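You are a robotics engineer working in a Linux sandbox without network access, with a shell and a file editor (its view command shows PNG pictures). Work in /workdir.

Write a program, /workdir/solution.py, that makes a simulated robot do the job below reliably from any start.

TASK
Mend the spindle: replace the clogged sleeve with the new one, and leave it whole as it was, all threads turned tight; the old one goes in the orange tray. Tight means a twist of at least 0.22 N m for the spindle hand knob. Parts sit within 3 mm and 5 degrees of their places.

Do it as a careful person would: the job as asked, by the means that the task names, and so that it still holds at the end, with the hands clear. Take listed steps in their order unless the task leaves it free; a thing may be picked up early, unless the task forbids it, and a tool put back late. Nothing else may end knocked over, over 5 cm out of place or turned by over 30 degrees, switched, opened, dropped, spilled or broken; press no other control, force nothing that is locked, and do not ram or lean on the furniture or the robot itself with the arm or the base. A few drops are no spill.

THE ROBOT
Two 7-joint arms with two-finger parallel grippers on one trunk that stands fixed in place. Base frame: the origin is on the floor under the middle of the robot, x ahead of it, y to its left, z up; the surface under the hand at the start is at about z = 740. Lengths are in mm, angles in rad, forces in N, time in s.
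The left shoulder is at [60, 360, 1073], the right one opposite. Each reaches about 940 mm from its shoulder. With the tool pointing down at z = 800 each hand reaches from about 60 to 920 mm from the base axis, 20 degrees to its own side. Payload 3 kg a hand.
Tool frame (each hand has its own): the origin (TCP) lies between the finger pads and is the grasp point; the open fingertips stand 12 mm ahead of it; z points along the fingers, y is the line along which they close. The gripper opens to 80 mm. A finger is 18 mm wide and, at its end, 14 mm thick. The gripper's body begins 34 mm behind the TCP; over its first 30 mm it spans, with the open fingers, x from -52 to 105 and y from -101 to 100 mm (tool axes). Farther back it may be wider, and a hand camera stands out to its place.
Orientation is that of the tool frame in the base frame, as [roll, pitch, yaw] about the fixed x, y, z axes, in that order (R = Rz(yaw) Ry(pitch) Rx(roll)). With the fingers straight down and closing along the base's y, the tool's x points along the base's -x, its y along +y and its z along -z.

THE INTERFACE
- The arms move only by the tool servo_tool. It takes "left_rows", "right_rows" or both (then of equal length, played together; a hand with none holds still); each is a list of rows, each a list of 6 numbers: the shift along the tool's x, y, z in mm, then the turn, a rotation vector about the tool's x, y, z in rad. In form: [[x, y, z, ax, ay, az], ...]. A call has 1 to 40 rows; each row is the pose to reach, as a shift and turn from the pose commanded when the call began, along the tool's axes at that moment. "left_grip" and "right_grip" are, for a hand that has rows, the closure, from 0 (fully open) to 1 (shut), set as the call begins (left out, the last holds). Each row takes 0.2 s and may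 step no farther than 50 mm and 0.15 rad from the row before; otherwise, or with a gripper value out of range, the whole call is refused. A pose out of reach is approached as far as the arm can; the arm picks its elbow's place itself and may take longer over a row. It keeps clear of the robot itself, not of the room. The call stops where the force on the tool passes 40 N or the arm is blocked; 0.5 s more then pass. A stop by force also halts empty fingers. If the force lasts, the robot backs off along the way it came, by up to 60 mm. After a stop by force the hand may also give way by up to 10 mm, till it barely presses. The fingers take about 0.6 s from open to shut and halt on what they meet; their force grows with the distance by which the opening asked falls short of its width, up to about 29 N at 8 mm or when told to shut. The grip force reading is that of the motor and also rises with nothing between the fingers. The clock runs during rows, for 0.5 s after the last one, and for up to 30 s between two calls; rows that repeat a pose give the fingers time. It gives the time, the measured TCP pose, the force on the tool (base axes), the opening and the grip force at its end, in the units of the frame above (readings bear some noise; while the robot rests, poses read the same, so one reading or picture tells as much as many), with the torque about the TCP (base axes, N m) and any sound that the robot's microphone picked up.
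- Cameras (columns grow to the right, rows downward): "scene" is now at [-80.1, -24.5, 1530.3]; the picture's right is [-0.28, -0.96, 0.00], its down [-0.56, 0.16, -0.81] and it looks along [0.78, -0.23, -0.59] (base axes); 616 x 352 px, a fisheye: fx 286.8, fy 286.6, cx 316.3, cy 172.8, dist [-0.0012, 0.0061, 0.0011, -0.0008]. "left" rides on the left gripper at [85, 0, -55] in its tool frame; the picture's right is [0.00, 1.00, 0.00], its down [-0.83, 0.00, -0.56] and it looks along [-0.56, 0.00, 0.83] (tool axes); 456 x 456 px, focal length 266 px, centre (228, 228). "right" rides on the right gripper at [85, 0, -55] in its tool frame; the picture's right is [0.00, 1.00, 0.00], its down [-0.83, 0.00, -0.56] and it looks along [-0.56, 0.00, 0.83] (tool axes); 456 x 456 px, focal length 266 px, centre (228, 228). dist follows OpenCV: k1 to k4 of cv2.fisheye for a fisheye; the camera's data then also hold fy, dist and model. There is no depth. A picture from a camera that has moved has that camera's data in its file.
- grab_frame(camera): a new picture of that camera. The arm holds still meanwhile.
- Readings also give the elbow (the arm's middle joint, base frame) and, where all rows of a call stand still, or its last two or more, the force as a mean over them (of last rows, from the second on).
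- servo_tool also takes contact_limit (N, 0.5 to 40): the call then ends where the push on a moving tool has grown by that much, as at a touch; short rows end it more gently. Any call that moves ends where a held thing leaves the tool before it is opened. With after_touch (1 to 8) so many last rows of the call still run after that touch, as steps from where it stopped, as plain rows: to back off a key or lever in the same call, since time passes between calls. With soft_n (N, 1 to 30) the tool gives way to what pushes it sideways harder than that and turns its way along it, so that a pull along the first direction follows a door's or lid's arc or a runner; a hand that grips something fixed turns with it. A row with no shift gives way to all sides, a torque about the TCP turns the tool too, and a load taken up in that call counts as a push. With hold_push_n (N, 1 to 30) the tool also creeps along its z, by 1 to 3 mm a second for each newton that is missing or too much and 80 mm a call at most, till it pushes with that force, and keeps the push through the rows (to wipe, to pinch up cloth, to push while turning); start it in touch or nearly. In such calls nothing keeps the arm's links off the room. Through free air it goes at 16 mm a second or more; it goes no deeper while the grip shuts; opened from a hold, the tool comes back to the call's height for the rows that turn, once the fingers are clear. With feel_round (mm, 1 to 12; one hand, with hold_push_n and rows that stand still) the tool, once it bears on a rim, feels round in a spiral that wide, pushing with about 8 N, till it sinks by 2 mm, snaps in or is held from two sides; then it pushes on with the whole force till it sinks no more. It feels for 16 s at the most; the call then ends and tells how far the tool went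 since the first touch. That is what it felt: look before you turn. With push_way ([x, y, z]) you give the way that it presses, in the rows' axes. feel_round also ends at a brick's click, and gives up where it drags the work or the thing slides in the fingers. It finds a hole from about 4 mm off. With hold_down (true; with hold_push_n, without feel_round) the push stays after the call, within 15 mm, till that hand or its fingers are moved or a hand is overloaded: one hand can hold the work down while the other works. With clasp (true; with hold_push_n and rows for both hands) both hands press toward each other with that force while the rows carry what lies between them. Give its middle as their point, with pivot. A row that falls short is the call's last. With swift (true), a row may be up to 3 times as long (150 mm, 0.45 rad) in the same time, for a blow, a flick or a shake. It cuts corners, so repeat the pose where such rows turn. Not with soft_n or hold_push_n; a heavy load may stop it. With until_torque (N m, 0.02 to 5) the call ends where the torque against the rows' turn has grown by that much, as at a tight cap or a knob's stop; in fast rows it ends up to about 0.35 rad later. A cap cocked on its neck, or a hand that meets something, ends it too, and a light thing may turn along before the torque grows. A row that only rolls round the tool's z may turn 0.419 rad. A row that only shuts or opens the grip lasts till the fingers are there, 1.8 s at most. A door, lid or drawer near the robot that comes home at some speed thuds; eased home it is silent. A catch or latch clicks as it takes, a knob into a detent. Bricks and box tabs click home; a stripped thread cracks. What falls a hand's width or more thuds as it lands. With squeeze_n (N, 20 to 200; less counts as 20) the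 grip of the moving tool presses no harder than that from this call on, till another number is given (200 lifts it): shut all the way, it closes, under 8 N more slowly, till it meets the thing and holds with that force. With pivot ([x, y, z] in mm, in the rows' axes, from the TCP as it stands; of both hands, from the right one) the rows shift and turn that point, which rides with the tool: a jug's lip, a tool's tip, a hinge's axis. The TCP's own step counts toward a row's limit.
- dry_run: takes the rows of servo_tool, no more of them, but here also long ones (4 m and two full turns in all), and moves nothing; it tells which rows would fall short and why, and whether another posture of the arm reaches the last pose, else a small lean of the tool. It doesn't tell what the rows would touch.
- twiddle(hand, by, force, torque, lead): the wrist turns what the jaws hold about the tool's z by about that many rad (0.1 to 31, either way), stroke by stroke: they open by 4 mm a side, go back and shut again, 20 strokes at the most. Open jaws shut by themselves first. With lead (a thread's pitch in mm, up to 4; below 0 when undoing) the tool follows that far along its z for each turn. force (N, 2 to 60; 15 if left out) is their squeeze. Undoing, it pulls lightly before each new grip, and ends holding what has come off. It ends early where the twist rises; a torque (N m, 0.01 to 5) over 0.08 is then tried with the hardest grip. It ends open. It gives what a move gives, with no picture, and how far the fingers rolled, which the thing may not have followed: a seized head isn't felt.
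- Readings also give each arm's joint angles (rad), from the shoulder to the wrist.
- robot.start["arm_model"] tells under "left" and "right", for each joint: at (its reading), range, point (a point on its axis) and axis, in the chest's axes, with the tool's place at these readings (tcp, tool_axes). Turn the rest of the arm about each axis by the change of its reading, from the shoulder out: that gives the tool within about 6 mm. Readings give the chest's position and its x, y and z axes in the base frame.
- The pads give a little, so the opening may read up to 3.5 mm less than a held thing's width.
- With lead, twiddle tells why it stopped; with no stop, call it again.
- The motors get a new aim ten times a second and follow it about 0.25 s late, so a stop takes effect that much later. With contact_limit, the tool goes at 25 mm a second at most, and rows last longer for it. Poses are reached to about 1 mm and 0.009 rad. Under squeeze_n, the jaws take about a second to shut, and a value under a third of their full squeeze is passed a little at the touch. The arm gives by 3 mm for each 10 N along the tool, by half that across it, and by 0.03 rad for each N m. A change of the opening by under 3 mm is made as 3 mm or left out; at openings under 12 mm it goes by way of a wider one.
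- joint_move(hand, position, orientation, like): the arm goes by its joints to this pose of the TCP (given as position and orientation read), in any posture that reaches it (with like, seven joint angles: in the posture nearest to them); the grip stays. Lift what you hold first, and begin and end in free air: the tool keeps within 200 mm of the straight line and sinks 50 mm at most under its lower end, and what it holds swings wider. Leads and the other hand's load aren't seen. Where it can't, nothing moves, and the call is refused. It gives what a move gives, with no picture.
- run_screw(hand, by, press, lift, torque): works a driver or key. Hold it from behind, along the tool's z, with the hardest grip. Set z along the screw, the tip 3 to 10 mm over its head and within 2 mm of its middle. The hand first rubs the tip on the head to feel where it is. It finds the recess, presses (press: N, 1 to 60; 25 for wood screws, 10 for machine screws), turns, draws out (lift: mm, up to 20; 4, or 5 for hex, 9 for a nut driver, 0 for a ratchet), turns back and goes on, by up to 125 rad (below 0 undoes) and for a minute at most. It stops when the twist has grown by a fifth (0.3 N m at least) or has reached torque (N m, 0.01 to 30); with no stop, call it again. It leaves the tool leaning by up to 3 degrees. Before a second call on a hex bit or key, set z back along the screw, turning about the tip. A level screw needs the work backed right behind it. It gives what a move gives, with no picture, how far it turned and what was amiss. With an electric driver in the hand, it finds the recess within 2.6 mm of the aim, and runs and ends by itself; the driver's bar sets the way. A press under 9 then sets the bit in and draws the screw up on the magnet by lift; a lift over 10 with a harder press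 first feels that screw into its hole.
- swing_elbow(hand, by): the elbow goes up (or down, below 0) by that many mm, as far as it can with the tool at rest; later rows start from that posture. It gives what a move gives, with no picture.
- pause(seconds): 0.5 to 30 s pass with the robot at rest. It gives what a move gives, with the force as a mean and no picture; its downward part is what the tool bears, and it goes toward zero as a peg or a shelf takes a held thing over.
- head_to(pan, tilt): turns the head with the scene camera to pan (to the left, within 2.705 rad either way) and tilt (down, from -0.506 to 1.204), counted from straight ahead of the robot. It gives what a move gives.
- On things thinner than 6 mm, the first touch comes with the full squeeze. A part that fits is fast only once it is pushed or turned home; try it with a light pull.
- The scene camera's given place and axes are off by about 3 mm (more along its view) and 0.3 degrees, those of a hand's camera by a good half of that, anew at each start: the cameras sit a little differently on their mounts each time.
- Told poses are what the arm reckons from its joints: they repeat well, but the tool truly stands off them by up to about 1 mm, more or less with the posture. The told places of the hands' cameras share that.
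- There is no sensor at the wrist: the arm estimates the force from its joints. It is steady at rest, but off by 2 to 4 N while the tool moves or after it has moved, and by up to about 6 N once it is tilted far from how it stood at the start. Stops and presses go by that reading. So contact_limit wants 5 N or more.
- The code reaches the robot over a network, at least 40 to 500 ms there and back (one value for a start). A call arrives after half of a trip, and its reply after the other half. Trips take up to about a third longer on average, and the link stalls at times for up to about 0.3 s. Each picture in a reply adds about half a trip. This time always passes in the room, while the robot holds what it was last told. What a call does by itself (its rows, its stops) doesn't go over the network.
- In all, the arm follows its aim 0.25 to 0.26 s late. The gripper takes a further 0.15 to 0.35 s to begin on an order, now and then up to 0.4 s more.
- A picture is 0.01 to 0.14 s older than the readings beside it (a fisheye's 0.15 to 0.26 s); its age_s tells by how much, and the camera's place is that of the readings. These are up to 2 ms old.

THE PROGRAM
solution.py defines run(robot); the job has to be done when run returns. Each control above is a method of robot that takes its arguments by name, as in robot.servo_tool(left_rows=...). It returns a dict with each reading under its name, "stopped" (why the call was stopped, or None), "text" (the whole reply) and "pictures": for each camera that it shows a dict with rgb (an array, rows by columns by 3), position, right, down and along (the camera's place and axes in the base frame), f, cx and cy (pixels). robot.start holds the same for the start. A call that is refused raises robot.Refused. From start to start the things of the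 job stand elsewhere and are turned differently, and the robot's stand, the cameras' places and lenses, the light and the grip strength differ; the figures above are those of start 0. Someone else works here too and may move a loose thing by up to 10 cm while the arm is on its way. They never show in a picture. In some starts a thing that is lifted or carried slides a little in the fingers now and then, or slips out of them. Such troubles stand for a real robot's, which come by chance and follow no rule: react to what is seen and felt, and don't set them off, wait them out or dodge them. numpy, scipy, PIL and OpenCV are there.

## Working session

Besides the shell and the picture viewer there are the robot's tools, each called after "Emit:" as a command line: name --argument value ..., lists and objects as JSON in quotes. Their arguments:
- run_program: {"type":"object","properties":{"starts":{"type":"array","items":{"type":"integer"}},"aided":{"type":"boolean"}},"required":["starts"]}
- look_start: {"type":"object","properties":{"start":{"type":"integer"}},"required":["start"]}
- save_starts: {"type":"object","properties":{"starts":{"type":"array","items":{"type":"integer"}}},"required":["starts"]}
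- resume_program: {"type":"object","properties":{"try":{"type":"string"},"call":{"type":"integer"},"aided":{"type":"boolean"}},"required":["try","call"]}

Start 0 reads:
t: 0.0
left_position: [557.0, 409.4, 1123.6]
left_orientation: [-3.141, 0.0, 3.141]
left_force: [0.0, 0.0, 0.0]
left_ft_torque: [-0.01, 0.0, 0.0]
left_grip_width: 80.1
left_finger_force: 0.0
left_joint angles: [-0.063, -0.18, -0.033, 2.136, -0.007, 1.185, -0.094]
left_elbow: [84.0, 363.9, 1399.0]
right_position: [407.1, -51.0, 1112.3]
right_orientation: [3.141, -0.002, -3.141]
right_force: [0.0, 0.0, 0.0]
right_ft_torque: [0.01, 0.01, -0.02]
right_grip_width: 80.1
right_finger_force: 0.1
right_joint angles: [0.572, -0.281, 0.143, 2.265, 0.044, 1.157, 0.691]
right_elbow: [46.1, -355.1, 1399.1]
chest position: [0.1, 0.0, 1073.0]
chest axes: [[1.0, 0.0, 0.0], [0.0, 1.0, 0.0], [0.0, 0.0, 1.0]]
head pan, tilt: [-0.284, 0.628]
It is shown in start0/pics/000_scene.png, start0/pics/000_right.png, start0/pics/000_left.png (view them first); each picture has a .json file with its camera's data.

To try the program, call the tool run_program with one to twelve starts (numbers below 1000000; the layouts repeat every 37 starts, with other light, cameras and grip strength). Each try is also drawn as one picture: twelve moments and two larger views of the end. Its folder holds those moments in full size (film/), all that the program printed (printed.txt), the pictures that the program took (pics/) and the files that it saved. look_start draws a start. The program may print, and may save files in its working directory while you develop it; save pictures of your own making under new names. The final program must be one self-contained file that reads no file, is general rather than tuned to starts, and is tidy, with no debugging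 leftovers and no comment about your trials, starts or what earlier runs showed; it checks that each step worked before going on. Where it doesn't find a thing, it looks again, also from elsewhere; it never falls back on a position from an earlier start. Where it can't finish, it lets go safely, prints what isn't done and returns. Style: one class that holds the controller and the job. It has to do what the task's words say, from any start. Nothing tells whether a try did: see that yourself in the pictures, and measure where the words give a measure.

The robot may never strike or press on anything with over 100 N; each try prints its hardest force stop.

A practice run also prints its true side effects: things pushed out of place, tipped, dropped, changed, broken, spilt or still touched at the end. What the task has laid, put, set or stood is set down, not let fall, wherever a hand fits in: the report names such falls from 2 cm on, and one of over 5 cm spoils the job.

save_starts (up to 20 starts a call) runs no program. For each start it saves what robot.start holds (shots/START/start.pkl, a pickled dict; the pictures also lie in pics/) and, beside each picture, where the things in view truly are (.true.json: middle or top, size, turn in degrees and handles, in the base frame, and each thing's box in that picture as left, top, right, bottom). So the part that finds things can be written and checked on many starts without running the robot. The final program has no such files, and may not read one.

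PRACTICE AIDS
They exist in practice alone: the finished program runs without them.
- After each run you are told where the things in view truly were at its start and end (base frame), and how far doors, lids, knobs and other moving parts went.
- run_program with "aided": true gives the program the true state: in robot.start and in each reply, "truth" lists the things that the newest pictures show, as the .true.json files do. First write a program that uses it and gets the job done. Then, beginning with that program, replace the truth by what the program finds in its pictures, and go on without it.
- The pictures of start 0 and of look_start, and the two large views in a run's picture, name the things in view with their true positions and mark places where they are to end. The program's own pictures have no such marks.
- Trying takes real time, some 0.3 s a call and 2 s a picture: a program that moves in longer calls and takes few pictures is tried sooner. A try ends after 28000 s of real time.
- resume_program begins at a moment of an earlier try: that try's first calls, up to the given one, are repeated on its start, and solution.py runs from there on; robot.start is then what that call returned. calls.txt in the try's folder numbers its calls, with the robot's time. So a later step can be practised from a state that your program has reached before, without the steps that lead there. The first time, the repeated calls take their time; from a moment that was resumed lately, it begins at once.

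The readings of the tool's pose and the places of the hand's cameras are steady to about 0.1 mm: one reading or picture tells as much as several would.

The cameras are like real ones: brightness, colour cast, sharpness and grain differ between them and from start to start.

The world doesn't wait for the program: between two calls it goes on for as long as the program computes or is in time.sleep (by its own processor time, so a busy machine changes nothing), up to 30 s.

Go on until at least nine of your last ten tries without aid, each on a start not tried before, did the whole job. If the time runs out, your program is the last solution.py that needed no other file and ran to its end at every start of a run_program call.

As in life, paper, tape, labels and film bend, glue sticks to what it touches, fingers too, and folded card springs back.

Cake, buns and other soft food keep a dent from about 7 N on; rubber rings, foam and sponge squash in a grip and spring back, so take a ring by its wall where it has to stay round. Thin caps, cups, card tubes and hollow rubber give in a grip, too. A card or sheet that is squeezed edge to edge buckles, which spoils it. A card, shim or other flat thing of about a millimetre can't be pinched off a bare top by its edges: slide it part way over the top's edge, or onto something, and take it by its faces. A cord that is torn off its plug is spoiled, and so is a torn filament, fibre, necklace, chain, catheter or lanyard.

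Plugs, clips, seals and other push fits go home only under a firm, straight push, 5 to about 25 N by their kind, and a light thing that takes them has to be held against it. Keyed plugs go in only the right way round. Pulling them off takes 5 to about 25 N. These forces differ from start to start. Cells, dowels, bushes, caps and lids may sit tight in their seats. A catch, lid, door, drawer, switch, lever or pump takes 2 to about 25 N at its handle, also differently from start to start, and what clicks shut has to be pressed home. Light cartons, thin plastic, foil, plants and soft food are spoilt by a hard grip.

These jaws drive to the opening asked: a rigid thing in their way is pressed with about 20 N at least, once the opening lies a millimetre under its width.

```bash
cd /workdir; ls -laR . | head -50; cat start0/pics/*.json
```

```text
.:
total 16
drwxr-xr-x  4 agent agent 4096 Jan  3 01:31 .
drwxr-xr-x 22 root  root  4096 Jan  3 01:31 ..
drwxr-xr-x  2 agent agent 4096 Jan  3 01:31 pics
drwxr-xr-x  3 agent agent 4096 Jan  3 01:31 start0

./pics:
total 8
drwxr-xr-x 2 agent agent 4096 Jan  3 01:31 .
drwxr-xr-x 4 agent agent 4096 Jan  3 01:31 ..

./start0:
total 12
drwxr-xr-x 3 agent agent 4096 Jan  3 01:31 .
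drwxr-xr-x 4 agent agent 4096 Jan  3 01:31 ..
drwxr-xr-x 2 agent agent 4096 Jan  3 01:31 pics

./start0/pics:
total 948
drwxr-xr-x 2 agent agent   4096 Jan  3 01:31 .
drwxr-xr-x 3 agent agent   4096 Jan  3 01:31 ..
-rw-r--r-- 1 agent agent    194 Jan  1  1970 000_left.json
-rw-r--r-- 1 agent agent 334227 Jan  1  1970 000_left.png
-rw-r--r-- 1 agent agent    191 Jan  1  1970 000_right.json
-rw-r--r-- 1 agent agent 297732 Jan  1  1970 000_right.png
-rw-r--r-- 1 agent agent    274 Jan  1  1970 000_scene.json
-rw-r--r-- 1 agent agent 311766 Jan  1  1970 000_scene.png
{"position": [473.1, 410.2, 1178.4], "right": [0.0007, 1.0, 0.0004], "down": [0.8264, -0.0008, 0.5631], "along": [0.5631, -0.0001, -0.8264], "f": 266.4, "cx": 228.0, "cy": 228.0, "age_s": 0.041}{"position": [323.0, -51.8, 1167.5], "right": [-0.0003, 1.0, -0.0003], "down": [0.8275, 0.0004, 0.5615], "along": [0.5615, 0.0, -0.8275], "f": 266.4, "cx": 228.0, "cy": 228.0, "age_s": 0.036}{"position": [-80.1, -24.5, 1530.3], "right": [-0.2802, -0.9599, 0.0], "down": [-0.5647, 0.1648, -0.8087], "along": [0.7763, -0.2266, -0.5882], "f": 286.8, "cx": 316.3, "cy": 172.8, "fy": 286.6, "dist": [-0.0012, 0.0061, 0.0011, -0.0008], "model": "fisheye", "age_s": 0.186}
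```

View /workdir/start0/pics/000_scene.png

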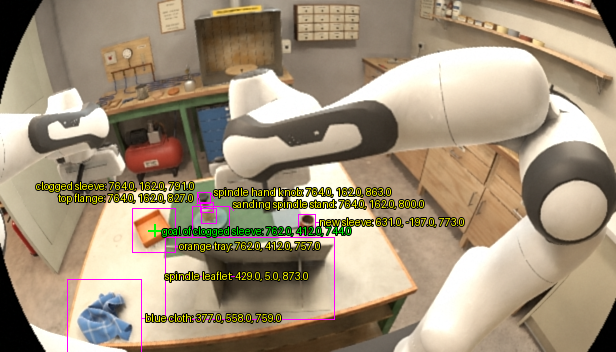

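View /workdir/start0/pics/000_right.png

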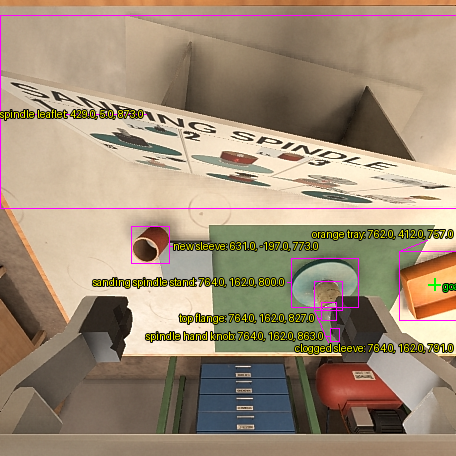

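View /workdir/start0/pics/000_left.png

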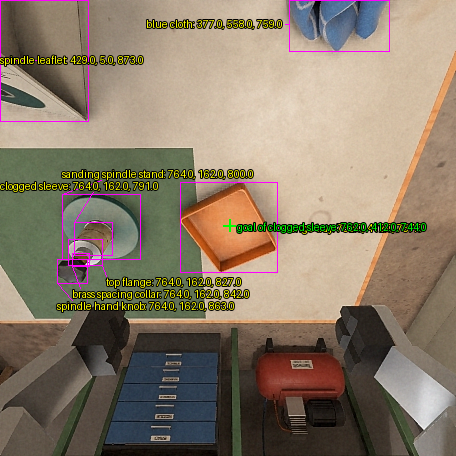

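Emit:
save_starts --starts '[0,1,2,3,4,5,6,7,8,9,10,11,12,13,14,15,16,17,18,19]'

```text
shots/0: start.pkl, pics/000_scene.true.json, pics/000_right.true.json, pics/000_left.true.json
shots/1: start.pkl, pics/000_scene.true.json, pics/000_right.true.json, pics/000_left.true.json
shots/2: start.pkl, pics/000_scene.true.json, pics/000_right.true.json, pics/000_left.true.json
shots/3: start.pkl, pics/000_scene.true.json, pics/000_right.true.json, pics/000_left.true.json
shots/4: start.pkl, pics/000_scene.true.json, pics/000_right.true.json, pics/000_left.true.json
shots/5: start.pkl, pics/000_scene.true.json, pics/000_right.true.json, pics/000_left.true.json
shots/6: start.pkl, pics/000_scene.true.json, pics/000_right.true.json, pics/000_left.true.json
shots/7: start.pkl, pics/000_scene.true.json, pics/000_right.true.json, pics/000_left.true.json
shots/8: start.pkl, pics/000_scene.true.json, pics/000_right.true.json, pics/000_left.true.json
shots/9: start.pkl, pics/000_scene.true.json, pics/000_right.true.json, pics/000_left.true.json
shots/10: start.pkl, pics/000_scene.true.json, pics/000_right.true.json, pics/000_left.true.json
shots/11: start.pkl, pics/000_scene.true.json, pics/000_right.true.json, pics/000_left.true.json
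shots/12: start.pkl, pics/000_scene.true.json, pics/000_right.true.json, pics/000_left.true.json
shots/13: start.pkl, pics/000_scene.true.json, pics/000_right.true.json, pics/000_left.true.json
shots/14: start.pkl, pics/000_scene.true.json, pics/000_right.true.json, pics/000_left.true.json
shots/15: start.pkl, pics/000_scene.true.json, pics/000_right.true.json, pics/000_left.true.json
shots/16: start.pkl, pics/000_scene.true.json, pics/000_right.true.json, pics/000_left.true.json
shots/17: start.pkl, pics/000_scene.true.json, pics/000_right.true.json, pics/000_left.true.json
shots/18: start.pkl, pics/000_scene.true.json, pics/000_right.true.json, pics/000_left.true.json
shots/19: start.pkl, pics/000_scene.true.json, pics/000_right.true.json, pics/000_left.true.json
```

Emit:
look_start --start 1

```text
t: 0.0
left_position: [577.0, 274.3, 1119.9]
left_orientation: [3.142, 0.0, -3.141]
left_force: [0.0, 0.0, 0.0]
left_ft_torque: [0.0, 0.0, 0.0]
left_grip_width: 80.0
left_finger_force: 0.1
left_joint angles: [0.089, -0.103, 0.072, 2.063, 0.007, 1.183, 0.159]
left_elbow: [108.0, 350.1, 1395.9]
right_position: [618.1, -257.7, 1135.8]
right_orientation: [-3.141, 0.0, 3.142]
right_force: [0.0, 0.4, -0.1]
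right_ft_torque: [-0.03, 0.0, 0.01]
right_grip_width: 80.0
right_finger_force: 0.1
right_joint angles: [0.11, 0.021, 0.072, 1.874, -0.002, 1.246, 0.183]
right_elbow: [147.9, -344.0, 1387.0]
chest position: [-0.0, -0.0, 1073.0]
chest axes: [[1.0, 0.0, 0.0], [0.0, 1.0, 0.0], [0.0, 0.0, 1.0]]
head pan, tilt: [-0.194, 0.524]
pictures: runs/002_start1/pics/000_scene.png, runs/002_start1/pics/000_right.png, runs/002_start1/pics/000_left.png
```

```bash
cd /workdir; ls -R shots/0; for f in shots/0/pics/*.true.json; do echo $f; cat $f; echo; done; python -c "
import pickle
s=pickle.load(open('shots/0/start.pkl','rb'))
for k,v in s.items():
    if k=='pictures':
        for c,p in v.items():
            print(c,{a:(b if a!='rgb' else b.shape) for a,b in p.items()})
    else: print(k,repr(v))
"; nproc; free -g; python -c "import cv2,scipy,numpy;print(cv2.__version__,scipy.__version__,numpy.__version__)"; pip list 2>/dev/null
```

```text
shots/0:
pics
start.pkl

shots/0/pics:
000_left.json
000_left.png
000_left.true.json
000_right.json
000_right.png
000_right.true.json
000_scene.json
000_scene.png
000_scene.true.json
shots/0/pics/000_left.true.json
{"time_s": 0.0, "things": [{"name": "sanding spindle stand", "centre": [764.0, 162.0, 800.0], "size": [144.0, 144.0, 120.0], "yaw": 68.0, "tilt": 0, "foot_top_z": [740.0, 860.0], "box": [62, 194, 140, 259]}, {"name": "new sleeve", "centre": [631.0, -197.0, 773.0], "size": [51.0, 51.0, 55.0], "yaw": 127.0, "tilt": 14, "foot_top_z": [739.0, 806.0]}, {"name": "top flange", "centre": [764.0, 162.0, 827.0], "size": [54.0, 54.0, 15.0], "yaw": 68.0, "tilt": 0, "foot_top_z": [819.0, 834.0], "box": [68, 239, 102, 265]}, {"name": "brass spacing collar", "centre": [764.0, 162.0, 842.0], "size": [22.0, 22.0, 15.0], "yaw": 68.0, "tilt": 0, "foot_top_z":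 [834.0, 849.0], "box": [72, 253, 89, 266]}, {"name": "spindle hand knob", "centre": [764.0, 162.0, 863.0], "size": [37.0, 43.0, 27.0], "yaw": 68.0, "tilt": 0, "foot_top_z": [849.0, 876.0], "box": [57, 259, 87, 283]}, {"name": "clogged sleeve", "centre": [764.0, 162.0, 791.0], "size": [51.0, 51.0, 55.0], "yaw": 68.0, "tilt": 0, "foot_top_z": [764.0, 819.0], "box": [74, 222, 112, 255]}, {"name": "scrap tray", "top": [762.0, 412.0, 744.0], "size": [124.0, 144.0], "yaw": 118.0}, {"name": "spindle leaflet", "centre": [429.0, 5.0, 873.0], "size": [420.0, 193.0, 265.0], "yaw": 78.0, "tilt": 0, "foot_top_z": [740.0, 1005.0], "box": [0, 0, 88, 121]}, {"name": "orange tray", "centre": [762.0, 412.0, 757.0], "size": [130.0, 150.0, 35.0], "yaw": 118.0, "tilt": 0, "foot_top_z": [740.0, 775.0], "box": [180, 182, 277, 272]}, {"name": "blue cloth", "centre": [377.0, 558.0, 759.0], "corners": [[457.0, 592.0, 760.0], [275.0, 602.0, 741.0], [287.0, 457.0, 741.0], [461.0, 507.0, 753.0]], "top_z": 804.0, "own_corners": [[423.0, 511.0, 741.0], [466.0, 582.0, 759.0], [284.0, 601.0, 741.0], [287.0, 457.0, 741.0]], "lies_open": 0.27, "box": [289, 0, 389, 51]}]}
shots/0/pics/000_right.true.json
{"time_s": 0.0, "things": [{"name": "sanding spindle stand", "centre": [764.0, 162.0, 800.0], "size": [144.0, 144.0, 120.0], "yaw": 68.0, "tilt": 0, "foot_top_z": [740.0, 860.0], "box": [291, 258, 358, 307]}, {"name": "new sleeve", "centre": [631.0, -197.0, 773.0], "size": [51.0, 51.0, 55.0], "yaw": 127.0, "tilt": 14, "foot_top_z": [739.0, 806.0], "box": [131, 226, 169, 263]}, {"name": "top flange", "centre": [764.0, 162.0, 827.0], "size": [54.0, 54.0, 15.0], "yaw": 68.0, "tilt": 0, "foot_top_z": [819.0, 834.0], "box": [321, 302, 336, 320]}, {"name": "brass spacing collar", "centre": [764.0, 162.0, 842.0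], "size": [22.0, 22.0, 15.0], "yaw": 68.0, "tilt": 0, "foot_top_z": [834.0, 849.0]}, {"name": "spindle hand knob", "centre": [764.0, 162.0, 863.0], "size": [37.0, 43.0, 27.0], "yaw": 68.0, "tilt": 0, "foot_top_z": [849.0, 876.0], "box": [330, 328, 339, 341]}, {"name": "clogged sleeve", "centre": [764.0, 162.0, 791.0], "size": [51.0, 51.0, 55.0], "yaw": 68.0, "tilt": 0, "foot_top_z": [764.0, 819.0], "box": [314, 281, 342, 310]}, {"name": "scrap tray", "top": [762.0, 412.0, 744.0], "size": [124.0, 144.0], "yaw": 118.0}, {"name": "spindle leaflet", "centre": [429.0, 5.0, 873.0], "size": [420.0, 193.0, 265.0], "yaw": 78.0, "tilt": 0, "foot_top_z": [740.0, 1005.0], "box": [0, 15, 456, 208]}, {"name": "orange tray", "centre": [762.0, 412.0, 757.0], "size": [130.0, 150.0, 35.0], "yaw": 118.0, "tilt": 0, "foot_top_z": [740.0, 775.0], "box": [399, 251, 456, 320]}, {"name": "blue cloth", "centre": [377.0, 558.0, 759.0], "corners": [[457.0, 592.0, 760.0], [275.0, 602.0, 741.0], [287.0, 457.0, 741.0], [461.0, 507.0, 753.0]], "top_z": 804.0, "own_corners": [[423.0, 511.0, 741.0], [466.0, 582.0, 759.0], [284.0, 601.0, 741.0], [287.0, 457.0, 741.0]], "lies_open": 0.27}]}
shots/0/pics/000_scene.true.json
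{"time_s": 0.0, "things": [{"name": "sanding spindle stand", "centre": [764.0, 162.0, 800.0], "size": [144.0, 144.0, 120.0], "yaw": 68.0, "tilt": 0, "foot_top_z": [740.0, 860.0], "box": [192, 206, 229, 237]}, {"name": "new sleeve", "centre": [631.0, -197.0, 773.0], "size": [51.0, 51.0, 55.0], "yaw": 127.0, "tilt": 14, "foot_top_z": [739.0, 806.0], "box": [298, 214, 315, 234]}, {"name": "top flange", "centre": [764.0, 162.0, 827.0], "size": [54.0, 54.0, 15.0], "yaw": 68.0, "tilt": 0, "foot_top_z": [819.0, 834.0], "box": [200, 202, 213, 212]}, {"name": "brass spacing collar", "centre": [764.0, 162.0, 842.0], "size": [22.0, 22.0, 15.0], "yaw": 68.0, "tilt": 0, "foot_top_z": [834.0, 849.0]}, {"name": "spindle hand knob", "centre": [764.0, 162.0, 863.0], "size": [37.0, 43.0, 27.0], "yaw": 68.0, "tilt": 0, "foot_top_z": [849.0, 876.0], "box": [197, 192, 210, 203]}, {"name": "clogged sleeve", "centre": [764.0, 162.0, 791.0], "size": [51.0, 51.0, 55.0], "yaw": 68.0, "tilt": 0, "foot_top_z": [764.0, 819.0], "box": [201, 208, 216, 223]}, {"name": "scrap tray", "top": [762.0, 412.0, 744.0], "size": [124.0, 144.0], "yaw": 118.0}, {"name": "spindle leaflet", "centre": [429.0, 5.0, 873.0], "size": [420.0, 193.0, 265.0], "yaw": 78.0, "tilt": 0, "foot_top_z": [740.0, 1005.0], "box": [165, 237, 334, 319]}, {"name": "orange tray", "centre": [762.0, 412.0, 757.0], "size": [130.0, 150.0, 35.0], "yaw": 118.0, "tilt": 0, "foot_top_z": [740.0, 775.0], "box": [132, 208, 175, 252]}, {"name": "blue cloth", "centre": [377.0, 558.0, 759.0], "corners": [[457.0, 592.0, 760.0], [275.0, 602.0, 741.0], [287.0, 457.0, 741.0], [461.0, 507.0, 753.0]], "top_z": 804.0, "own_corners": [[423.0, 511.0, 741.0], [466.0, 582.0, 759.0], [284.0, 601.0, 741.0], [287.0, 457.0, 741.0]], "lies_open": 0.27, "box": [67, 279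, 141, 360]}]}
stopped None
text 't: 0.0\nleft_position: [557.0, 409.4, 1123.6]\nleft_orientation: [-3.141, 0.0, 3.141]\nleft_force: [0.0, 0.0, 0.0]\nleft_ft_torque: [-0.01, 0.0, 0.0]\nleft_grip_width: 80.1\nleft_finger_force: 0.0\nleft_joint angles: [-0.063, -0.18, -0.033, 2.136, -0.007, 1.185, -0.094]\nleft_elbow: [84.0, 363.9, 1399.0]\nright_position: [407.1, -51.0, 1112.3]\nright_orientation: [3.141, -0.002, -3.141]\nright_force: [0.0, 0.0, 0.0]\nright_ft_torque: [0.01, 0.01, -0.02]\nright_grip_width: 80.1\nright_finger_force: 0.1\nright_joint angles: [0.572, -0.281, 0.143, 2.265, 0.044, 1.157, 0.691]\nright_elbow: [46.1, -355.1, 1399.1]\nchest position: [0.1, 0.0, 1073.0]\nchest axes: [[1.0, 0.0, 0.0], [0.0, 1.0, 0.0], [0.0, 0.0, 1.0]]\nhead pan, tilt: [-0.284, 0.628]'
t 0.0
left_position [557.0, 409.4, 1123.6]
left_orientation [-3.141, 0.0, 3.141]
left_force [0.0, 0.0, 0.0]
left_ft_torque [-0.01, 0.0, 0.0]
left_grip_width 80.1
left_finger_force 0.0
left_joint angles [-0.063, -0.18, -0.033, 2.136, -0.007, 1.185, -0.094]
left_elbow [84.0, 363.9, 1399.0]
right_position [407.1, -51.0, 1112.3]
right_orientation [3.141, -0.002, -3.141]
right_force [0.0, 0.0, 0.0]
right_ft_torque [0.01, 0.01, -0.02]
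right_grip_width 80.1
right_finger_force 0.1
right_joint angles [0.572, -0.281, 0.143, 2.265, 0.044, 1.157, 0.691]
right_elbow [46.1, -355.1, 1399.1]
chest position [0.1, 0.0, 1073.0]
chest axes [[1.0, 0.0, 0.0], [0.0, 1.0, 0.0], [0.0, 0.0, 1.0]]
head pan, tilt [-0.284, 0.628]
scene {'position': array([ -80.1,  -24.5, 1530.3]), 'right': array([-0.2802, -0.9599,  0.    ]), 'down': array([-0.5647,  0.1648, -0.8087]), 'along': array([ 0.7763, -0.2266, -0.5882]), 'f': 286.8, 'cx': 316.3, 'cy': 172.8, 'fy': 286.6, 'dist': array([-0.0012,  0.0061,  0.0011, -0.0008]), 'model': 'fisheye', 'age_s': 0.186, 'rgb': (352, 616, 3)}
right {'position': array([ 323. ,  -51.8, 1167.5]), 'right': array([-3.e-04,  1.e+00, -3.e-04]), 'down': array([8.275e-01, 4.000e-04, 5.615e-01]), 'along': array([ 0.5615,  0.    , -0.8275]), 'f': 266.4, 'cx': 228.0, 'cy': 228.0, 'age_s': 0.036, 'rgb': (456, 456, 3)}
left {'position': array([ 473.1,  410.2, 1178.4]), 'right': array([7.e-04, 1.e+00, 4.e-04]), 'down': array([ 8.264e-01, -8.000e-04,  5.631e-01]), 'along': array([ 5.631e-01, -1.000e-04, -8.264e-01]), 'f': 266.4, 'cx': 228.0, 'cy': 228.0, 'age_s': 0.041, 'rgb': (456, 456, 3)}
arm_model {'left': {'at': [-0.06301, -0.17959, -0.03386, 2.13541, -0.00646, 1.18595, -0.09425], 'range': [[-2.86234, 2.86234], [-1.72788, 1.72788], [-2.86234, 2.86234], [0.10472, 3.03687], [-2.86234, 2.86234], [-0.57596, 3.12414], [-3.64774, 2.07694]], 'point': [[60.0, 360.0, 0.0], [60.0, 360.0, 0.0], [3.7, 356.4, 310.9], [84.4, 364.3, 325.6], [469.6, 401.2, 257.9], [469.6, 401.2, 257.9], [557.1, 409.4, 150.8]], 'axis': [[0.0, 0.0, -1.0], [-0.063, 0.998, 0.0], [0.1783, 0.0112, -0.9839], [-0.0962, 0.9953, -0.0061], [-0.9227, -0.0869, 0.3757], [-0.0938, 0.9956, -0.0001], [0.0002, 0.0001, 1.0]], 'slides': [False, False, False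, False, False, False, False], 'tcp': [557.1, 409.4, 50.8], 'tool_axes': [[-1.0, 0.0003, 0.0002], [0.0003, 1.0, -0.0001], [-0.0002, -0.0001, -1.0]]}, 'right': {'at': [0.57247, -0.28152, 0.14242, 2.26596, 0.04363, 1.15646, 0.69098], 'range': [[-2.86234, 2.86234], [-1.72788, 1.72788], [-2.86234, 2.86234], [0.10472, 3.03687], [-2.86234, 2.86234], [-0.57596, 3.12414], [-3.64774, 2.07694]], 'point': [[60.0, -360.0, 0.0], [60.0, -360.0, 0.0], [-13.8, -407.5, 303.6], [45.8, -355.2, 326.2], [339.7, -107.1, 246.4], [339.7, -107.1, 246.4], [407.3, -51.1, 139.3]], 'axis': [[0.0, 0.0, 1.0], [-0.5417, 0.8406, 0.0], [-0.2335, -0.1505, 0.9606], [-0.6508, 0.7582, -0.0394], [0.7043, 0.5836, -0.4042], [-0.6378, 0.7702, 0.0006], [-0.0017, -0.0007, -1.0]], 'slides': [False, False, False, False, False, False, False], 'tcp': [407.1, -51.1, 39.3], 'tool_axes': [[-1.0, -0.0007, 0.0017], [-0.0007, 1.0, -0.0007], [-0.0017, -0.0007, -1.0]]}}
2
               total        used        free      shared  buff/cache   available
Mem:               3           0           3           0           0           3
Swap:              0           0           0
4.12.0 1.16.1 2.3.5
```

Emit:
save_starts --starts '[20,21,22,23,24,25,26,27,28,29,30,31,32,33,34,35,36]'

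```text
shots/20: start.pkl, pics/000_scene.true.json, pics/000_right.true.json, pics/000_left.true.json
shots/21: start.pkl, pics/000_scene.true.json, pics/000_right.true.json, pics/000_left.true.json
shots/22: start.pkl, pics/000_scene.true.json, pics/000_right.true.json, pics/000_left.true.json
shots/23: start.pkl, pics/000_scene.true.json, pics/000_right.true.json, pics/000_left.true.json
shots/24: start.pkl, pics/000_scene.true.json, pics/000_right.true.json, pics/000_left.true.json
shots/25: start.pkl, pics/000_scene.true.json, pics/000_right.true.json, pics/000_left.true.json
shots/26: start.pkl, pics/000_scene.true.json, pics/000_right.true.json, pics/000_left.true.json
shots/27: start.pkl, pics/000_scene.true.json, pics/000_right.true.json, pics/000_left.true.json
shots/28: start.pkl, pics/000_scene.true.json, pics/000_right.true.json, pics/000_left.true.json
shots/29: start.pkl, pics/000_scene.true.json, pics/000_right.true.json, pics/000_left.true.json
shots/30: start.pkl, pics/000_scene.true.json, pics/000_right.true.json, pics/000_left.true.json
shots/31: start.pkl, pics/000_scene.true.json, pics/000_right.true.json, pics/000_left.true.json
shots/32: start.pkl, pics/000_scene.true.json, pics/000_right.true.json, pics/000_left.true.json
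shots/33: start.pkl, pics/000_scene.true.json, pics/000_right.true.json, pics/000_left.true.json
shots/34: start.pkl, pics/000_scene.true.json, pics/000_right.true.json, pics/000_left.true.json
shots/35: start.pkl, pics/000_scene.true.json, pics/000_right.true.json, pics/000_left.true.json
shots/36: start.pkl, pics/000_scene.true.json, pics/000_right.true.json, pics/000_left.true.json
```

```bash
cd /workdir; cat > truth.py <<'E'
import json,glob,pickle
def truth(s):
    d={}
    for f in sorted(glob.glob(f'/workdir/shots/{s}/pics/*.true.json')):
        for t in json.load(open(f))['things']:
            d.setdefault(t['name'],t)
    return d
def start(s): return pickle.load(open(f'/workdir/shots/{s}/start.pkl','rb'))
E
python -c "
from truth import *
for s in range(37):
    d=truth(s); st=start(s)
    print('==',s,st['left_position'],st['right_position'])
    for n,t in d.items():
        if n=='scrap tray': continue
        print('   ',n,t.get('centre'),t.get('size'),t.get('yaw'),t.get('tilt'),t.get('foot_top_z'))
" > all.txt; wc all.txt; head -150 all.txt
```

```text
  375  4401 29901 all.txt
== 0 [557.0, 409.4, 1123.6] [407.1, -51.0, 1112.3]
    sanding spindle stand [764.0, 162.0, 800.0] [144.0, 144.0, 120.0] 68.0 0 [740.0, 860.0]
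    new sleeve [631.0, -197.0, 773.0] [51.0, 51.0, 55.0] 127.0 14 [739.0, 806.0]
    top flange [764.0, 162.0, 827.0] [54.0, 54.0, 15.0] 68.0 0 [819.0, 834.0]
    brass spacing collar [764.0, 162.0, 842.0] [22.0, 22.0, 15.0] 68.0 0 [834.0, 849.0]
    spindle hand knob [764.0, 162.0, 863.0] [37.0, 43.0, 27.0] 68.0 0 [849.0, 876.0]
    clogged sleeve [764.0, 162.0, 791.0] [51.0, 51.0, 55.0] 68.0 0 [764.0, 819.0]
    spindle leaflet [429.0, 5.0, 873.0] [420.0, 193.0, 265.0] 78.0 0 [740.0, 1005.0]
    orange tray [762.0, 412.0, 757.0] [130.0, 150.0, 35.0] 118.0 0 [740.0, 775.0]
    blue cloth [377.0, 558.0, 759.0] None None None None
== 1 [577.0, 274.3, 1119.9] [618.1, -257.7, 1135.8]
    sanding spindle stand [801.0, -53.0, 800.0] [144.0, 144.0, 120.0] 87.0 0 [740.0, 860.0]
    new sleeve [680.0, -293.0, 775.0] [51.0, 51.0, 55.0] 20.0 22 [738.0, 812.0]
    top flange [801.0, -53.0, 827.0] [54.0, 54.0, 15.0] 87.0 0 [819.0, 834.0]
    brass spacing collar [801.0, -53.0, 842.0] [22.0, 22.0, 15.0] 87.0 0 [834.0, 849.0]
    spindle hand knob [801.0, -53.0, 863.0] [37.0, 43.0, 27.0] 87.0 0 [849.0, 876.0]
    clogged sleeve [801.0, -53.0, 791.0] [51.0, 51.0, 55.0] 87.0 0 [764.0, 819.0]
    spindle leaflet [540.0, 26.0, 873.0] [420.0, 193.0, 265.0] 91.0 0 [740.0, 1005.0]
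    sleeve board [748.0, -268.0, 745.0] [110.0, 110.0, 11.0] 94.0 0 [740.0, 751.0]
    blue cloth [427.0, 408.0, 759.0] None None None None
    orange tray [817.0, 285.0, 757.0] [130.0, 150.0, 35.0] 80.0 0 [740.0, 775.0]
== 2 [538.8, 234.2, 1121.4] [524.8, -308.9, 1116.6]
    sanding spindle stand [592.0, -48.0, 800.0] [144.0, 144.0, 120.0] -140.0 0 [740.0, 860.0]
    new sleeve [674.0, 287.0, 773.0] [51.0, 51.0, 55.0] 124.0 15 [738.0, 808.0]
    top flange [592.0, -48.0, 827.0] [54.0, 54.0, 15.0] -140.0 0 [819.0, 834.0]
    brass spacing collar [592.0, -48.0, 842.0] [22.0, 22.0, 15.0] -140.0 0 [834.0, 849.0]
    spindle hand knob [592.0, -48.0, 863.0] [37.0, 43.0, 27.0] -140.0 0 [849.0, 876.0]
    clogged sleeve [592.0, -48.0, 791.0] [51.0, 51.0, 55.0] -140.0 0 [764.0, 819.0]
    orange tray [604.0, -359.0, 757.0] [130.0, 150.0, 35.0] -75.0 0 [740.0, 775.0]
    sleeve board [600.0, 240.0, 745.0] [110.0, 110.0, 11.0] -90.0 0 [740.0, 751.0]
== 3 [562.8, 286.1, 1055.6] [595.0, -317.9, 1134.9]
    sanding spindle stand [755.0, -24.0, 800.0] [144.0, 144.0, 120.0] -105.0 0 [740.0, 860.0]
    new sleeve [814.0, 298.0, 778.0] [51.0, 51.0, 55.0] -93.0 0 [751.0, 806.0]
    top flange [755.0, -24.0, 827.0] [54.0, 54.0, 15.0] -105.0 0 [819.0, 834.0]
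    brass spacing collar [755.0, -24.0, 842.0] [22.0, 22.0, 15.0] -105.0 0 [834.0, 849.0]
    spindle hand knob [755.0, -24.0, 863.0] [37.0, 43.0, 27.0] -105.0 0 [849.0, 876.0]
    clogged sleeve [755.0, -24.0, 791.0] [51.0, 51.0, 55.0] -105.0 0 [764.0, 819.0]
    sleeve board [761.0, 266.0, 745.0] [110.0, 110.0, 11.0] -89.0 0 [740.0, 751.0]
    orange tray [671.0, -301.0, 757.0] [130.0, 150.0, 35.0] -62.0 0 [740.0, 775.0]
== 4 [536.4, 353.6, 1083.5] [574.3, -219.7, 1068.3]
    sanding spindle stand [469.0, 86.0, 800.0] [144.0, 144.0, 120.0] -94.0 0 [740.0, 860.0]
    new sleeve [672.0, 217.0, 774.0] [51.0, 51.0, 55.0] 95.0 19 [739.0, 809.0]
    top flange [469.0, 86.0, 827.0] [54.0, 54.0, 15.0] -94.0 0 [819.0, 834.0]
    spindle hand knob [469.0, 86.0, 863.0] [37.0, 43.0, 27.0] -94.0 0 [849.0, 876.0]
    clogged sleeve [469.0, 86.0, 791.0] [51.0, 51.0, 55.0] -94.0 0 [764.0, 819.0]
    orange tray [572.0, -333.0, 757.0] [130.0, 150.0, 35.0] -119.0 0 [740.0, 775.0]
    spindle leaflet [825.0, -139.0, 873.0] [420.0, 193.0, 265.0] -95.0 0 [740.0, 1005.0]
    sleeve board [600.0, 240.0, 745.0] [110.0, 110.0, 11.0] -90.0 0 [740.0, 751.0]
== 5 [518.8, 191.4, 1095.6] [582.4, -292.4, 1031.9]
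    sanding spindle stand [747.0, -111.0, 800.0] [144.0, 144.0, 120.0] 50.0 0 [740.0, 860.0]
    new sleeve [654.0, -353.0, 774.0] [51.0, 51.0, 55.0] 102.0 17 [737.0, 811.0]
    top flange [747.0, -111.0, 827.0] [54.0, 54.0, 15.0] 50.0 0 [819.0, 834.0]
    brass spacing collar [747.0, -111.0, 842.0] [22.0, 22.0, 15.0] 50.0 0 [834.0, 849.0]
    spindle hand knob [747.0, -111.0, 863.0] [37.0, 43.0, 27.0] 50.0 0 [849.0, 876.0]
    clogged sleeve [747.0, -111.0, 791.0] [51.0, 51.0, 55.0] 50.0 0 [764.0, 819.0]
    sleeve board [700.0, -290.0, 745.0] [110.0, 110.0, 11.0] 90.0 0 [740.0, 751.0]
    spindle leaflet [452.0, -44.0, 873.0] [420.0, 193.0, 265.0] 97.0 0 [740.0, 1005.0]
    blue cloth [377.0, 408.0, 759.0] None None None None
    orange tray [762.0, 301.0, 757.0] [130.0, 150.0, 35.0] 68.0 0 [740.0, 775.0]
== 6 [570.2, 287.9, 1095.9] [510.3, -207.2, 1127.2]
    sanding spindle stand [738.0, 3.0, 800.0] [144.0, 144.0, 120.0] 61.0 0 [740.0, 860.0]
    new sleeve [657.0, -317.0, 778.0] [51.0, 51.0, 55.0] 172.0 0 [751.0, 806.0]
    top flange [738.0, 3.0, 827.0] [54.0, 54.0, 15.0] 61.0 0 [819.0, 834.0]
    brass spacing collar [738.0, 3.0, 842.0] [22.0, 22.0, 15.0] 61.0 0 [834.0, 849.0]
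    spindle hand knob [738.0, 3.0, 863.0] [37.0, 43.0, 27.0] 61.0 0 [849.0, 876.0]
    clogged sleeve [738.0, 3.0, 791.0] [51.0, 51.0, 55.0] 61.0 0 [764.0, 819.0]
    spindle leaflet [464.0, -189.0, 873.0] [420.0, 193.0, 265.0] 86.0 0 [740.0, 1005.0]
    orange tray [707.0, 256.0, 757.0] [130.0, 150.0, 35.0] 103.0 0 [740.0, 775.0]
    blue cloth [377.0, 358.0, 759.0] None None None None
    sleeve board [700.0, -340.0, 745.0] [110.0, 110.0, 11.0] 90.0 0 [740.0, 751.0]
== 7 [543.9, 384.2, 1085.6] [628.4, -136.0, 1028.7]
    sanding spindle stand [752.0, 110.0, 800.0] [144.0, 144.0, 120.0] 89.0 0 [740.0, 860.0]
    new sleeve [620.0, -122.0, 775.0] [51.0, 51.0, 55.0] 16.0 21 [738.0, 811.0]
    top flange [752.0, 110.0, 827.0] [54.0, 54.0, 15.0] 89.0 0 [819.0, 834.0]
    brass spacing collar [752.0, 110.0, 842.0] [22.0, 22.0, 15.0] 89.0 0 [834.0, 849.0]
    spindle hand knob [752.0, 110.0, 863.0] [37.0, 43.0, 27.0] 89.0 0 [849.0, 876.0]
    clogged sleeve [752.0, 110.0, 791.0] [51.0, 51.0, 55.0] 89.0 0 [764.0, 819.0]
    sleeve board [689.0, -110.0, 745.0] [110.0, 110.0, 11.0] 95.0 0 [740.0, 751.0]
    spindle leaflet [479.0, 218.0, 873.0] [420.0, 193.0, 265.0] 87.0 0 [740.0, 1005.0]
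    orange tray [720.0, 431.0, 757.0] [130.0, 150.0, 35.0] 84.0 0 [740.0, 775.0]
    blue cloth [377.0, 558.0, 759.0] None None None None
== 8 [484.7, 301.0, 1114.6] [609.7, -163.4, 1131.6]
    sanding spindle stand [703.0, 72.0, 800.0] [144.0, 144.0, 120.0] 74.0 0 [740.0, 860.0]
    new sleeve [677.0, -170.0, 778.0] [51.0, 51.0, 55.0] 89.0 0 [751.0, 806.0]
    top flange [703.0, 72.0, 827.0] [54.0, 54.0, 15.0] 74.0 0 [819.0, 834.0]
    brass spacing collar [703.0, 72.0, 842.0] [22.0, 22.0, 15.0] 74.0 0 [834.0, 849.0]
    spindle hand knob [703.0, 72.0, 863.0] [37.0, 43.0, 27.0] 74.0 0 [849.0, 876.0]
    clogged sleeve [703.0, 72.0, 791.0] [51.0, 51.0, 55.0] 74.0 0 [764.0, 819.0]
    spindle leaflet [436.0, 147.0, 873.0] [420.0, 193.0, 265.0] 102.0 0 [740.0, 1005.0]
    sleeve board [677.0, -170.0, 745.0] [110.0, 110.0, 11.0] 89.0 0 [740.0, 751.0]
    blue cloth [377.0, 508.0, 759.0] None None None None
    orange tray [701.0, 329.0, 757.0] [130.0, 150.0, 35.0] 114.0 0 [740.0, 775.0]
== 9 [484.3, 181.0, 1103.5] [534.0, -219.6, 1128.2]
    sanding spindle stand [701.0, -59.0, 800.0] [144.0, 144.0, 120.0] 102.0 0 [740.0, 860.0]
    new sleeve [637.0, -312.0, 773.0] [51.0, 51.0, 55.0] 103.0 14 [738.0, 808.0]
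    top flange [701.0, -59.0, 827.0] [54.0, 54.0, 15.0] 102.0 0 [819.0, 834.0]
    brass spacing collar [701.0, -59.0, 842.0] [22.0, 22.0, 15.0] 102.0 0 [834.0, 849.0]
    spindle hand knob [701.0, -59.0, 863.0] [37.0, 43.0, 27.0] 102.0 0 [849.0, 876.0]
    clogged sleeve [701.0, -59.0, 791.0] [51.0, 51.0, 55.0] 102.0 0 [764.0, 819.0]
    spindle leaflet [432.0, -87.0, 873.0] [420.0, 193.0, 265.0] 83.0 0 [740.0, 1005.0]
    sleeve board [700.0, -240.0, 745.0] [110.0, 110.0, 11.0] 90.0 0 [740.0, 751.0]
    orange tray [720.0, 268.0, 757.0] [130.0, 150.0, 35.0] 97.0 0 [740.0, 775.0]
== 10 [492.4, 159.7, 1042.4] [531.0, -263.7, 1129.8]
    sanding spindle stand [465.0, -10.0, 800.0] [144.0, 144.0, 120.0] -131.0 0 [740.0, 860.0]
    new sleeve [673.0, 268.0, 774.0] [51.0, 51.0, 55.0] 37.0 17 [738.0, 809.0]
    top flange [465.0, -10.0, 827.0] [54.0, 54.0, 15.0] -131.0 0 [819.0, 834.0]
    brass spacing collar [465.0, -10.0, 842.0] [22.0, 22.0, 15.0] -131.0 0 [834.0, 849.0]
    spindle hand knob [465.0, -10.0, 863.0] [37.0, 43.0, 27.0] -131.0 0 [849.0, 876.0]
    clogged sleeve [465.0, -10.0, 791.0] [51.0, 51.0, 55.0] -131.0 0 [764.0, 819.0]
    sleeve board [606.0, 224.0, 745.0] [110.0, 110.0, 11.0] -92.0 0 [740.0, 751.0]
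    orange tray [557.0, -356.0, 757.0] [130.0, 150.0, 35.0] -120.0 0 [740.0, 775.0]
    spindle leaflet [865.0, 26.0, 873.0] [420.0, 193.0, 265.0] -78.0 0 [740.0, 1005.0]
== 11 [547.7, 110.4, 1049.0] [507.8, -336.5, 1098.3]
    sanding spindle stand [744.0, -112.0, 800.0] [144.0, 144.0, 120.0] 62.0 0 [740.0, 860.0]
    new sleeve [654.0, -319.0, 778.0] [51.0, 51.0, 55.0] 121.0 0 [751.0, 806.0]
    top flange [744.0, -112.0, 827.0] [54.0, 54.0, 15.0] 62.0 0 [819.0, 834.0]
    brass spacing collar [744.0, -112.0, 842.0] [22.0, 22.0, 15.0] 62.0 0 [834.0, 849.0]
    spindle hand knob [744.0, -112.0, 863.0] [37.0, 43.0, 27.0] 62.0 0 [849.0, 876.0]
    clogged sleeve [744.0, -112.0, 791.0] [51.0, 51.0, 55.0] 62.0 0 [764.0, 819.0]
    spindle leaflet [439.0, 29.0, 873.0] [420.0, 193.0, 265.0] 96.0 0 [740.0, 1005.0]
    orange tray [735.0, 266.0, 757.0] [130.0, 150.0, 35.0] 78.0 0 [740.0, 775.0]
    sleeve board [700.0, -290.0, 745.0] [110.0, 110.0, 11.0] 90.0 0 [740.0, 751.0]
    blue cloth [377.0, 408.0, 759.0] None None None None
== 12 [535.6, 135.9, 1124.7] [460.9, -249.1, 1033.7]
    sanding spindle stand [708.0, -95.0, 800.0] [144.0, 144.0, 120.0] 128.0 0 [740.0, 860.0]
    new sleeve [639.0, -301.0, 775.0] [51.0, 51.0, 55.0] -78.0 22 [736.0, 813.0]
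    top flange [708.0, -95.0, 827.0] [54.0, 54.0, 15.0] 128.0 0 [819.0, 834.0]
    brass spacing collar [708.0, -95.0, 842.0] [22.0, 22.0, 15.0] 128.0 0 [834.0, 849.0]
    spindle hand knob [708.0, -95.0, 863.0] [37.0, 43.0, 27.0] 128.0 0 [849.0, 876.0]
    clogged sleeve [708.0, -95.0, 791.0] [51.0, 51.0, 55.0] 128.0 0 [764.0, 819.0]
    spindle leaflet [451.0, 40.0, 873.0] [420.0, 193.0, 265.0] 85.0 0 [740.0, 1005.0]
    sleeve board [700.0, -340.0, 745.0] [110.0, 110.0, 11.0] 90.0 0 [740.0, 751.0]
    orange tray [762.0, 228.0, 757.0] [130.0, 150.0, 35.0] 72.0 0 [740.0, 775.0]
== 13 [486.1, 237.7, 1064.3] [491.4, -229.4, 1056.4]
    sanding spindle stand [646.0, -19.0, 800.0] [144.0, 144.0, 120.0] 95.0 0 [740.0, 860.0]
    new sleeve [647.0, -259.0, 778.0] [51.0, 51.0, 55.0] 1.0 0 [751.0, 806.0]
    top flange [646.0, -19.0, 827.0] [54.0, 54.0, 15.0] 95.0 0 [819.0, 834.0]
    brass spacing collar [646.0, -19.0, 842.0] [22.0, 22.0, 15.0] 95.0 0 [834.0, 849.0]
    spindle hand knob [646.0, -19.0, 863.0] [37.0, 43.0, 27.0] 95.0 0 [849.0, 876.0]
    clogged sleeve [646.0, -19.0, 791.0] [51.0, 51.0, 55.0] 95.0 0 [764.0, 819.0]
    spindle leaflet [439.0, -47.0, 873.0] [420.0, 193.0, 265.0] 94.0 0 [740.0, 1005.0]
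    sleeve board [700.0, -240.0, 745.0] [110.0, 110.0, 11.0] 90.0 0 [740.0, 751.0]
    blue cloth [377.0, 458.0, 759.0] None None None None
    orange tray [718.0, 268.0, 757.0] [130.0, 150.0, 35.0] 106.0 0 [740.0, 775.0]
== 14 [525.7, 357.8, 1087.0] [483.1, -45.0, 1128.1]
    sanding spindle stand [718.0, 170.0, 800.0] [144.0, 144.0, 120.0] 138.0 0 [740.0, 860.0]
    new sleeve [640.0, -132.0, 774.0] [51.0, 51.0, 55.0] -176.0 19 [737.0, 812.0]
    top flange [718.0, 170.0, 827.0] [54.0, 54.0, 15.0] 138.0 0 [819.0, 834.0]
    brass spacing collar [718.0, 170.0, 842.0] [22.0, 22.0, 15.0] 138.0 0 [834.0, 849.0]
    spindle hand knob [718.0, 170.0, 863.0] [37.0, 43.0, 27.0] 138.0 0 [849.0, 876.0]
```

```bash
cd /workdir; python -c "
from truth import *
names=set()
for s in range(37):
    d=truth(s); st=start(s)
    names|=set(d)
    g=lambda n:(('%4.0f %4.0f'%tuple(d[n]['centre'][:2]))+' y%4.0f'%d[n].get('yaw',0) if n in d else '      ---      ')
    print('%2d'%s,'st',g('sanding spindle stand'),'| new',g('new sleeve'),'t%2d'%d['new sleeve']['tilt'] if 'new sleeve' in d else '   ','| brd',g('sleeve board'),'| tray',g('orange tray'),'| leaf',g('spindle leaflet'),'|',[ (d[n]['size'],d[n]['foot_top_z']) for n in ['spindle hand knob'] if n in d], [n for n in d if n not in ('sanding spindle stand','new sleeve','sleeve board','orange tray','spindle leaflet','scrap tray','top flange','brass spacing collar','spindle hand knob','clogged sleeve')])
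print(names)
"
python -c "
from PIL import Image
ims=[Image.open(f'/workdir/shots/{s}/pics/000_scene.png') for s in range(37)]
for k in range(0,37,9):
    W=Image.new('RGB',(616*3,352*3))
    for i,im in enumerate(ims[k:k+9]): W.paste(im,(616*(i%3),352*(i//3)))
    W.save(f'/workdir/pics/scenes{k}.png')
"
```

```text
 0 st  764  162 y  68 | new  631 -197 y 127 t14 | brd       ---       | tray  762  412 y 118 | leaf  429    5 y  78 | [([37.0, 43.0, 27.0], [849.0, 876.0])] ['blue cloth']
 1 st  801  -53 y  87 | new  680 -293 y  20 t22 | brd  748 -268 y  94 | tray  817  285 y  80 | leaf  540   26 y  91 | [([37.0, 43.0, 27.0], [849.0, 876.0])] ['blue cloth']
 2 st  592  -48 y-140 | new  674  287 y 124 t15 | brd  600  240 y -90 | tray  604 -359 y -75 | leaf       ---       | [([37.0, 43.0, 27.0], [849.0, 876.0])] []
 3 st  755  -24 y-105 | new  814  298 y -93 t 0 | brd  761  266 y -89 | tray  671 -301 y -62 | leaf       ---       | [([37.0, 43.0, 27.0], [849.0, 876.0])] []
 4 st  469   86 y -94 | new  672  217 y  95 t19 | brd  600  240 y -90 | tray  572 -333 y-119 | leaf  825 -139 y -95 | [([37.0, 43.0, 27.0], [849.0, 876.0])] []
 5 st  747 -111 y  50 | new  654 -353 y 102 t17 | brd  700 -290 y  90 | tray  762  301 y  68 | leaf  452  -44 y  97 | [([37.0, 43.0, 27.0], [849.0, 876.0])] ['blue cloth']
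 6 st  738    3 y  61 | new  657 -317 y 172 t 0 | brd  700 -340 y  90 | tray  707  256 y 103 | leaf  464 -189 y  86 | [([37.0, 43.0, 27.0], [849.0, 876.0])] ['blue cloth']
 7 st  752  110 y  89 | new  620 -122 y  16 t21 | brd  689 -110 y  95 | tray  720  431 y  84 | leaf  479  218 y  87 | [([37.0, 43.0, 27.0], [849.0, 876.0])] ['blue cloth']
 8 st  703   72 y  74 | new  677 -170 y  89 t 0 | brd  677 -170 y  89 | tray  701  329 y 114 | leaf  436  147 y 102 | [([37.0, 43.0, 27.0], [849.0, 876.0])] ['blue cloth']
 9 st  701  -59 y 102 | new  637 -312 y 103 t14 | brd  700 -240 y  90 | tray  720  268 y  97 | leaf  432  -87 y  83 | [([37.0, 43.0, 27.0], [849.0, 876.0])] []
10 st  465  -10 y-131 | new  673  268 y  37 t17 | brd  606  224 y -92 | tray  557 -356 y-120 | leaf  865   26 y -78 | [([37.0, 43.0, 27.0], [849.0, 876.0])] []
11 st  744 -112 y  62 | new  654 -319 y 121 t 0 | brd  700 -290 y  90 | tray  735  266 y  78 | leaf  439   29 y  96 | [([37.0, 43.0, 27.0], [849.0, 876.0])] ['blue cloth']
12 st  708  -95 y 128 | new  639 -301 y -78 t22 | brd  700 -340 y  90 | tray  762  228 y  72 | leaf  451   40 y  85 | [([37.0, 43.0, 27.0], [849.0, 876.0])] []
13 st  646  -19 y  95 | new  647 -259 y   1 t 0 | brd  700 -240 y  90 | tray  718  268 y 106 | leaf  439  -47 y  94 | [([37.0, 43.0, 27.0], [849.0, 876.0])] ['blue cloth']
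14 st  718  170 y 138 | new  640 -132 y-176 t19 | brd       ---       | tray  779  403 y 114 | leaf  410   55 y  96 | [([37.0, 43.0, 27.0], [849.0, 876.0])] ['blue cloth']
15 st  651  109 y -65 | new  819  280 y-124 t 0 | brd  769  281 y -87 | tray  697 -253 y-108 | leaf       ---       | [([37.0, 43.0, 27.0], [849.0, 876.0])] []
16 st  536   63 y-112 | new  673  244 y-138 t20 | brd  603  236 y -88 | tray  563 -364 y-117 | leaf  832 -106 y -95 | [([37.0, 43.0, 27.0], [849.0, 876.0])] []
17 st  743   78 y 140 | new  635 -244 y -24 t16 | brd  700 -190 y  90 | tray  757  312 y 106 | leaf  441  -33 y  82 | [([37.0, 43.0, 27.0], [849.0, 876.0])] ['blue cloth']
18 st  576  -27 y -81 | new  718  261 y -23 t 0 | brd  671  262 y -83 | tray  576 -223 y -67 | leaf       ---       | [([37.0, 43.0, 27.0], [849.0, 876.0])] []
19 st  777   47 y  76 | new  640 -154 y  22 t 0 | brd  694 -181 y  95 | tray  726  318 y  72 | leaf  478  176 y  95 | [([37.0, 43.0, 27.0], [849.0, 876.0])] ['blue cloth']
20 st  546  -16 y-115 | new  664  262 y -86 t16 | brd  607  202 y -99 | tray  550 -298 y-117 | leaf       ---       | [([37.0, 43.0, 27.0], [849.0, 876.0])] []
21 st  769   69 y  99 | new  624 -218 y  77 t19 | brd  696 -223 y  88 | tray  699  360 y 101 | leaf  414   31 y  82 | [([37.0, 43.0, 27.0], [849.0, 876.0])] ['blue cloth']
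22 st  658  108 y-134 | new  724  330 y  63 t16 | brd  650  290 y -90 | tray  659 -305 y-110 | leaf  896 -114 y -95 | [([37.0, 43.0, 27.0], [849.0, 876.0])] []
23 st  731   44 y 168 | new  677 -208 y  90 t 0 | brd  677 -208 y  90 | tray  700  341 y 105 | leaf  467   16 y  98 | [([37.0, 43.0, 27.0], [849.0, 876.0])] ['blue cloth']
24 st  643   12 y -26 | new  759  267 y  26 t14 | brd  700  340 y -90 | tray  625 -243 y-102 | leaf       ---       | [([37.0, 43.0, 27.0], [849.0, 876.0])] []
25 st  699  199 y  61 | new  635 -190 y -88 t17 | brd  685 -131 y  90 | tray       ---       | leaf  451  212 y  86 | [([37.0, 43.0, 27.0], [849.0, 876.0])] ['blue cloth']
26 st  812  119 y 136 | new  729 -174 y  77 t15 | brd       ---       | tray  820  364 y  91 | leaf  515  105 y  95 | [([37.0, 43.0, 27.0], [849.0, 876.0])] ['blue cloth']
27 st  605  -36 y -60 | new  722  319 y 155 t19 | brd  650  290 y -90 | tray  572 -270 y -88 | leaf  886   94 y -91 | [([37.0, 43.0, 27.0], [849.0, 876.0])] []
28 st  791   30 y 103 | new  680 -148 y-169 t22 | brd  748 -133 y  93 | tray       ---       | leaf  538  172 y  94 | [([37.0, 43.0, 27.0], [849.0, 876.0])] []
29 st  609   81 y-145 | new  726  321 y-100 t17 | brd  650  290 y -90 | tray  613 -290 y -84 | leaf       ---       | [([37.0, 43.0, 27.0], [849.0, 876.0])] []
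30 st  617  -69 y-128 | new  701  223 y -88 t 0 | brd  701  223 y -88 | tray  680 -275 y -74 | leaf       ---       | [([37.0, 43.0, 27.0], [849.0, 876.0])] []
31 st  757   71 y  64 | new  723 -262 y  87 t 0 | brd  723 -262 y  87 | tray  796  282 y 121 | leaf  507   -2 y  85 | [([37.0, 43.0, 27.0], [849.0, 876.0])] ['blue cloth']
32 st  755   66 y  95 | new  630 -267 y -10 t16 | brd  693 -214 y  82 | tray  724  348 y  96 | leaf  432   56 y  79 | [([37.0, 43.0, 27.0], [849.0, 876.0])] ['blue cloth']
33 st  768  -15 y  70 | new  628 -347 y 167 t19 | brd  700 -340 y  90 | tray  768  225 y  88 | leaf  446  -40 y  82 | [([37.0, 43.0, 27.0], [849.0, 876.0])] ['blue cloth']
34 st  686  -41 y  71 | new  634 -313 y-137 t 0 | brd  687 -329 y  92 | tray  720  202 y 104 | leaf  443 -207 y  79 | [([37.0, 43.0, 27.0], [849.0, 876.0])] ['blue cloth']
35 st  693   62 y 151 | new  646 -187 y 160 t 0 | brd  696 -185 y  86 | tray  765  326 y  77 | leaf  432  180 y  92 | [([37.0, 43.0, 27.0], [849.0, 876.0])] ['blue cloth']
36 st  630   76 y -89 | new  700  240 y -90 t 0 | brd  700  240 y -90 | tray  645 -289 y-101 | leaf  900   15 y -86 | [([37.0, 43.0, 27.0], [849.0, 876.0])] []
{'sleeve board', 'brass spacing collar', 'spindle leaflet', 'sanding spindle stand', 'spindle hand knob', 'new sleeve', 'top flange', 'scrap tray', 'blue cloth', 'clogged sleeve', 'orange tray'}
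```

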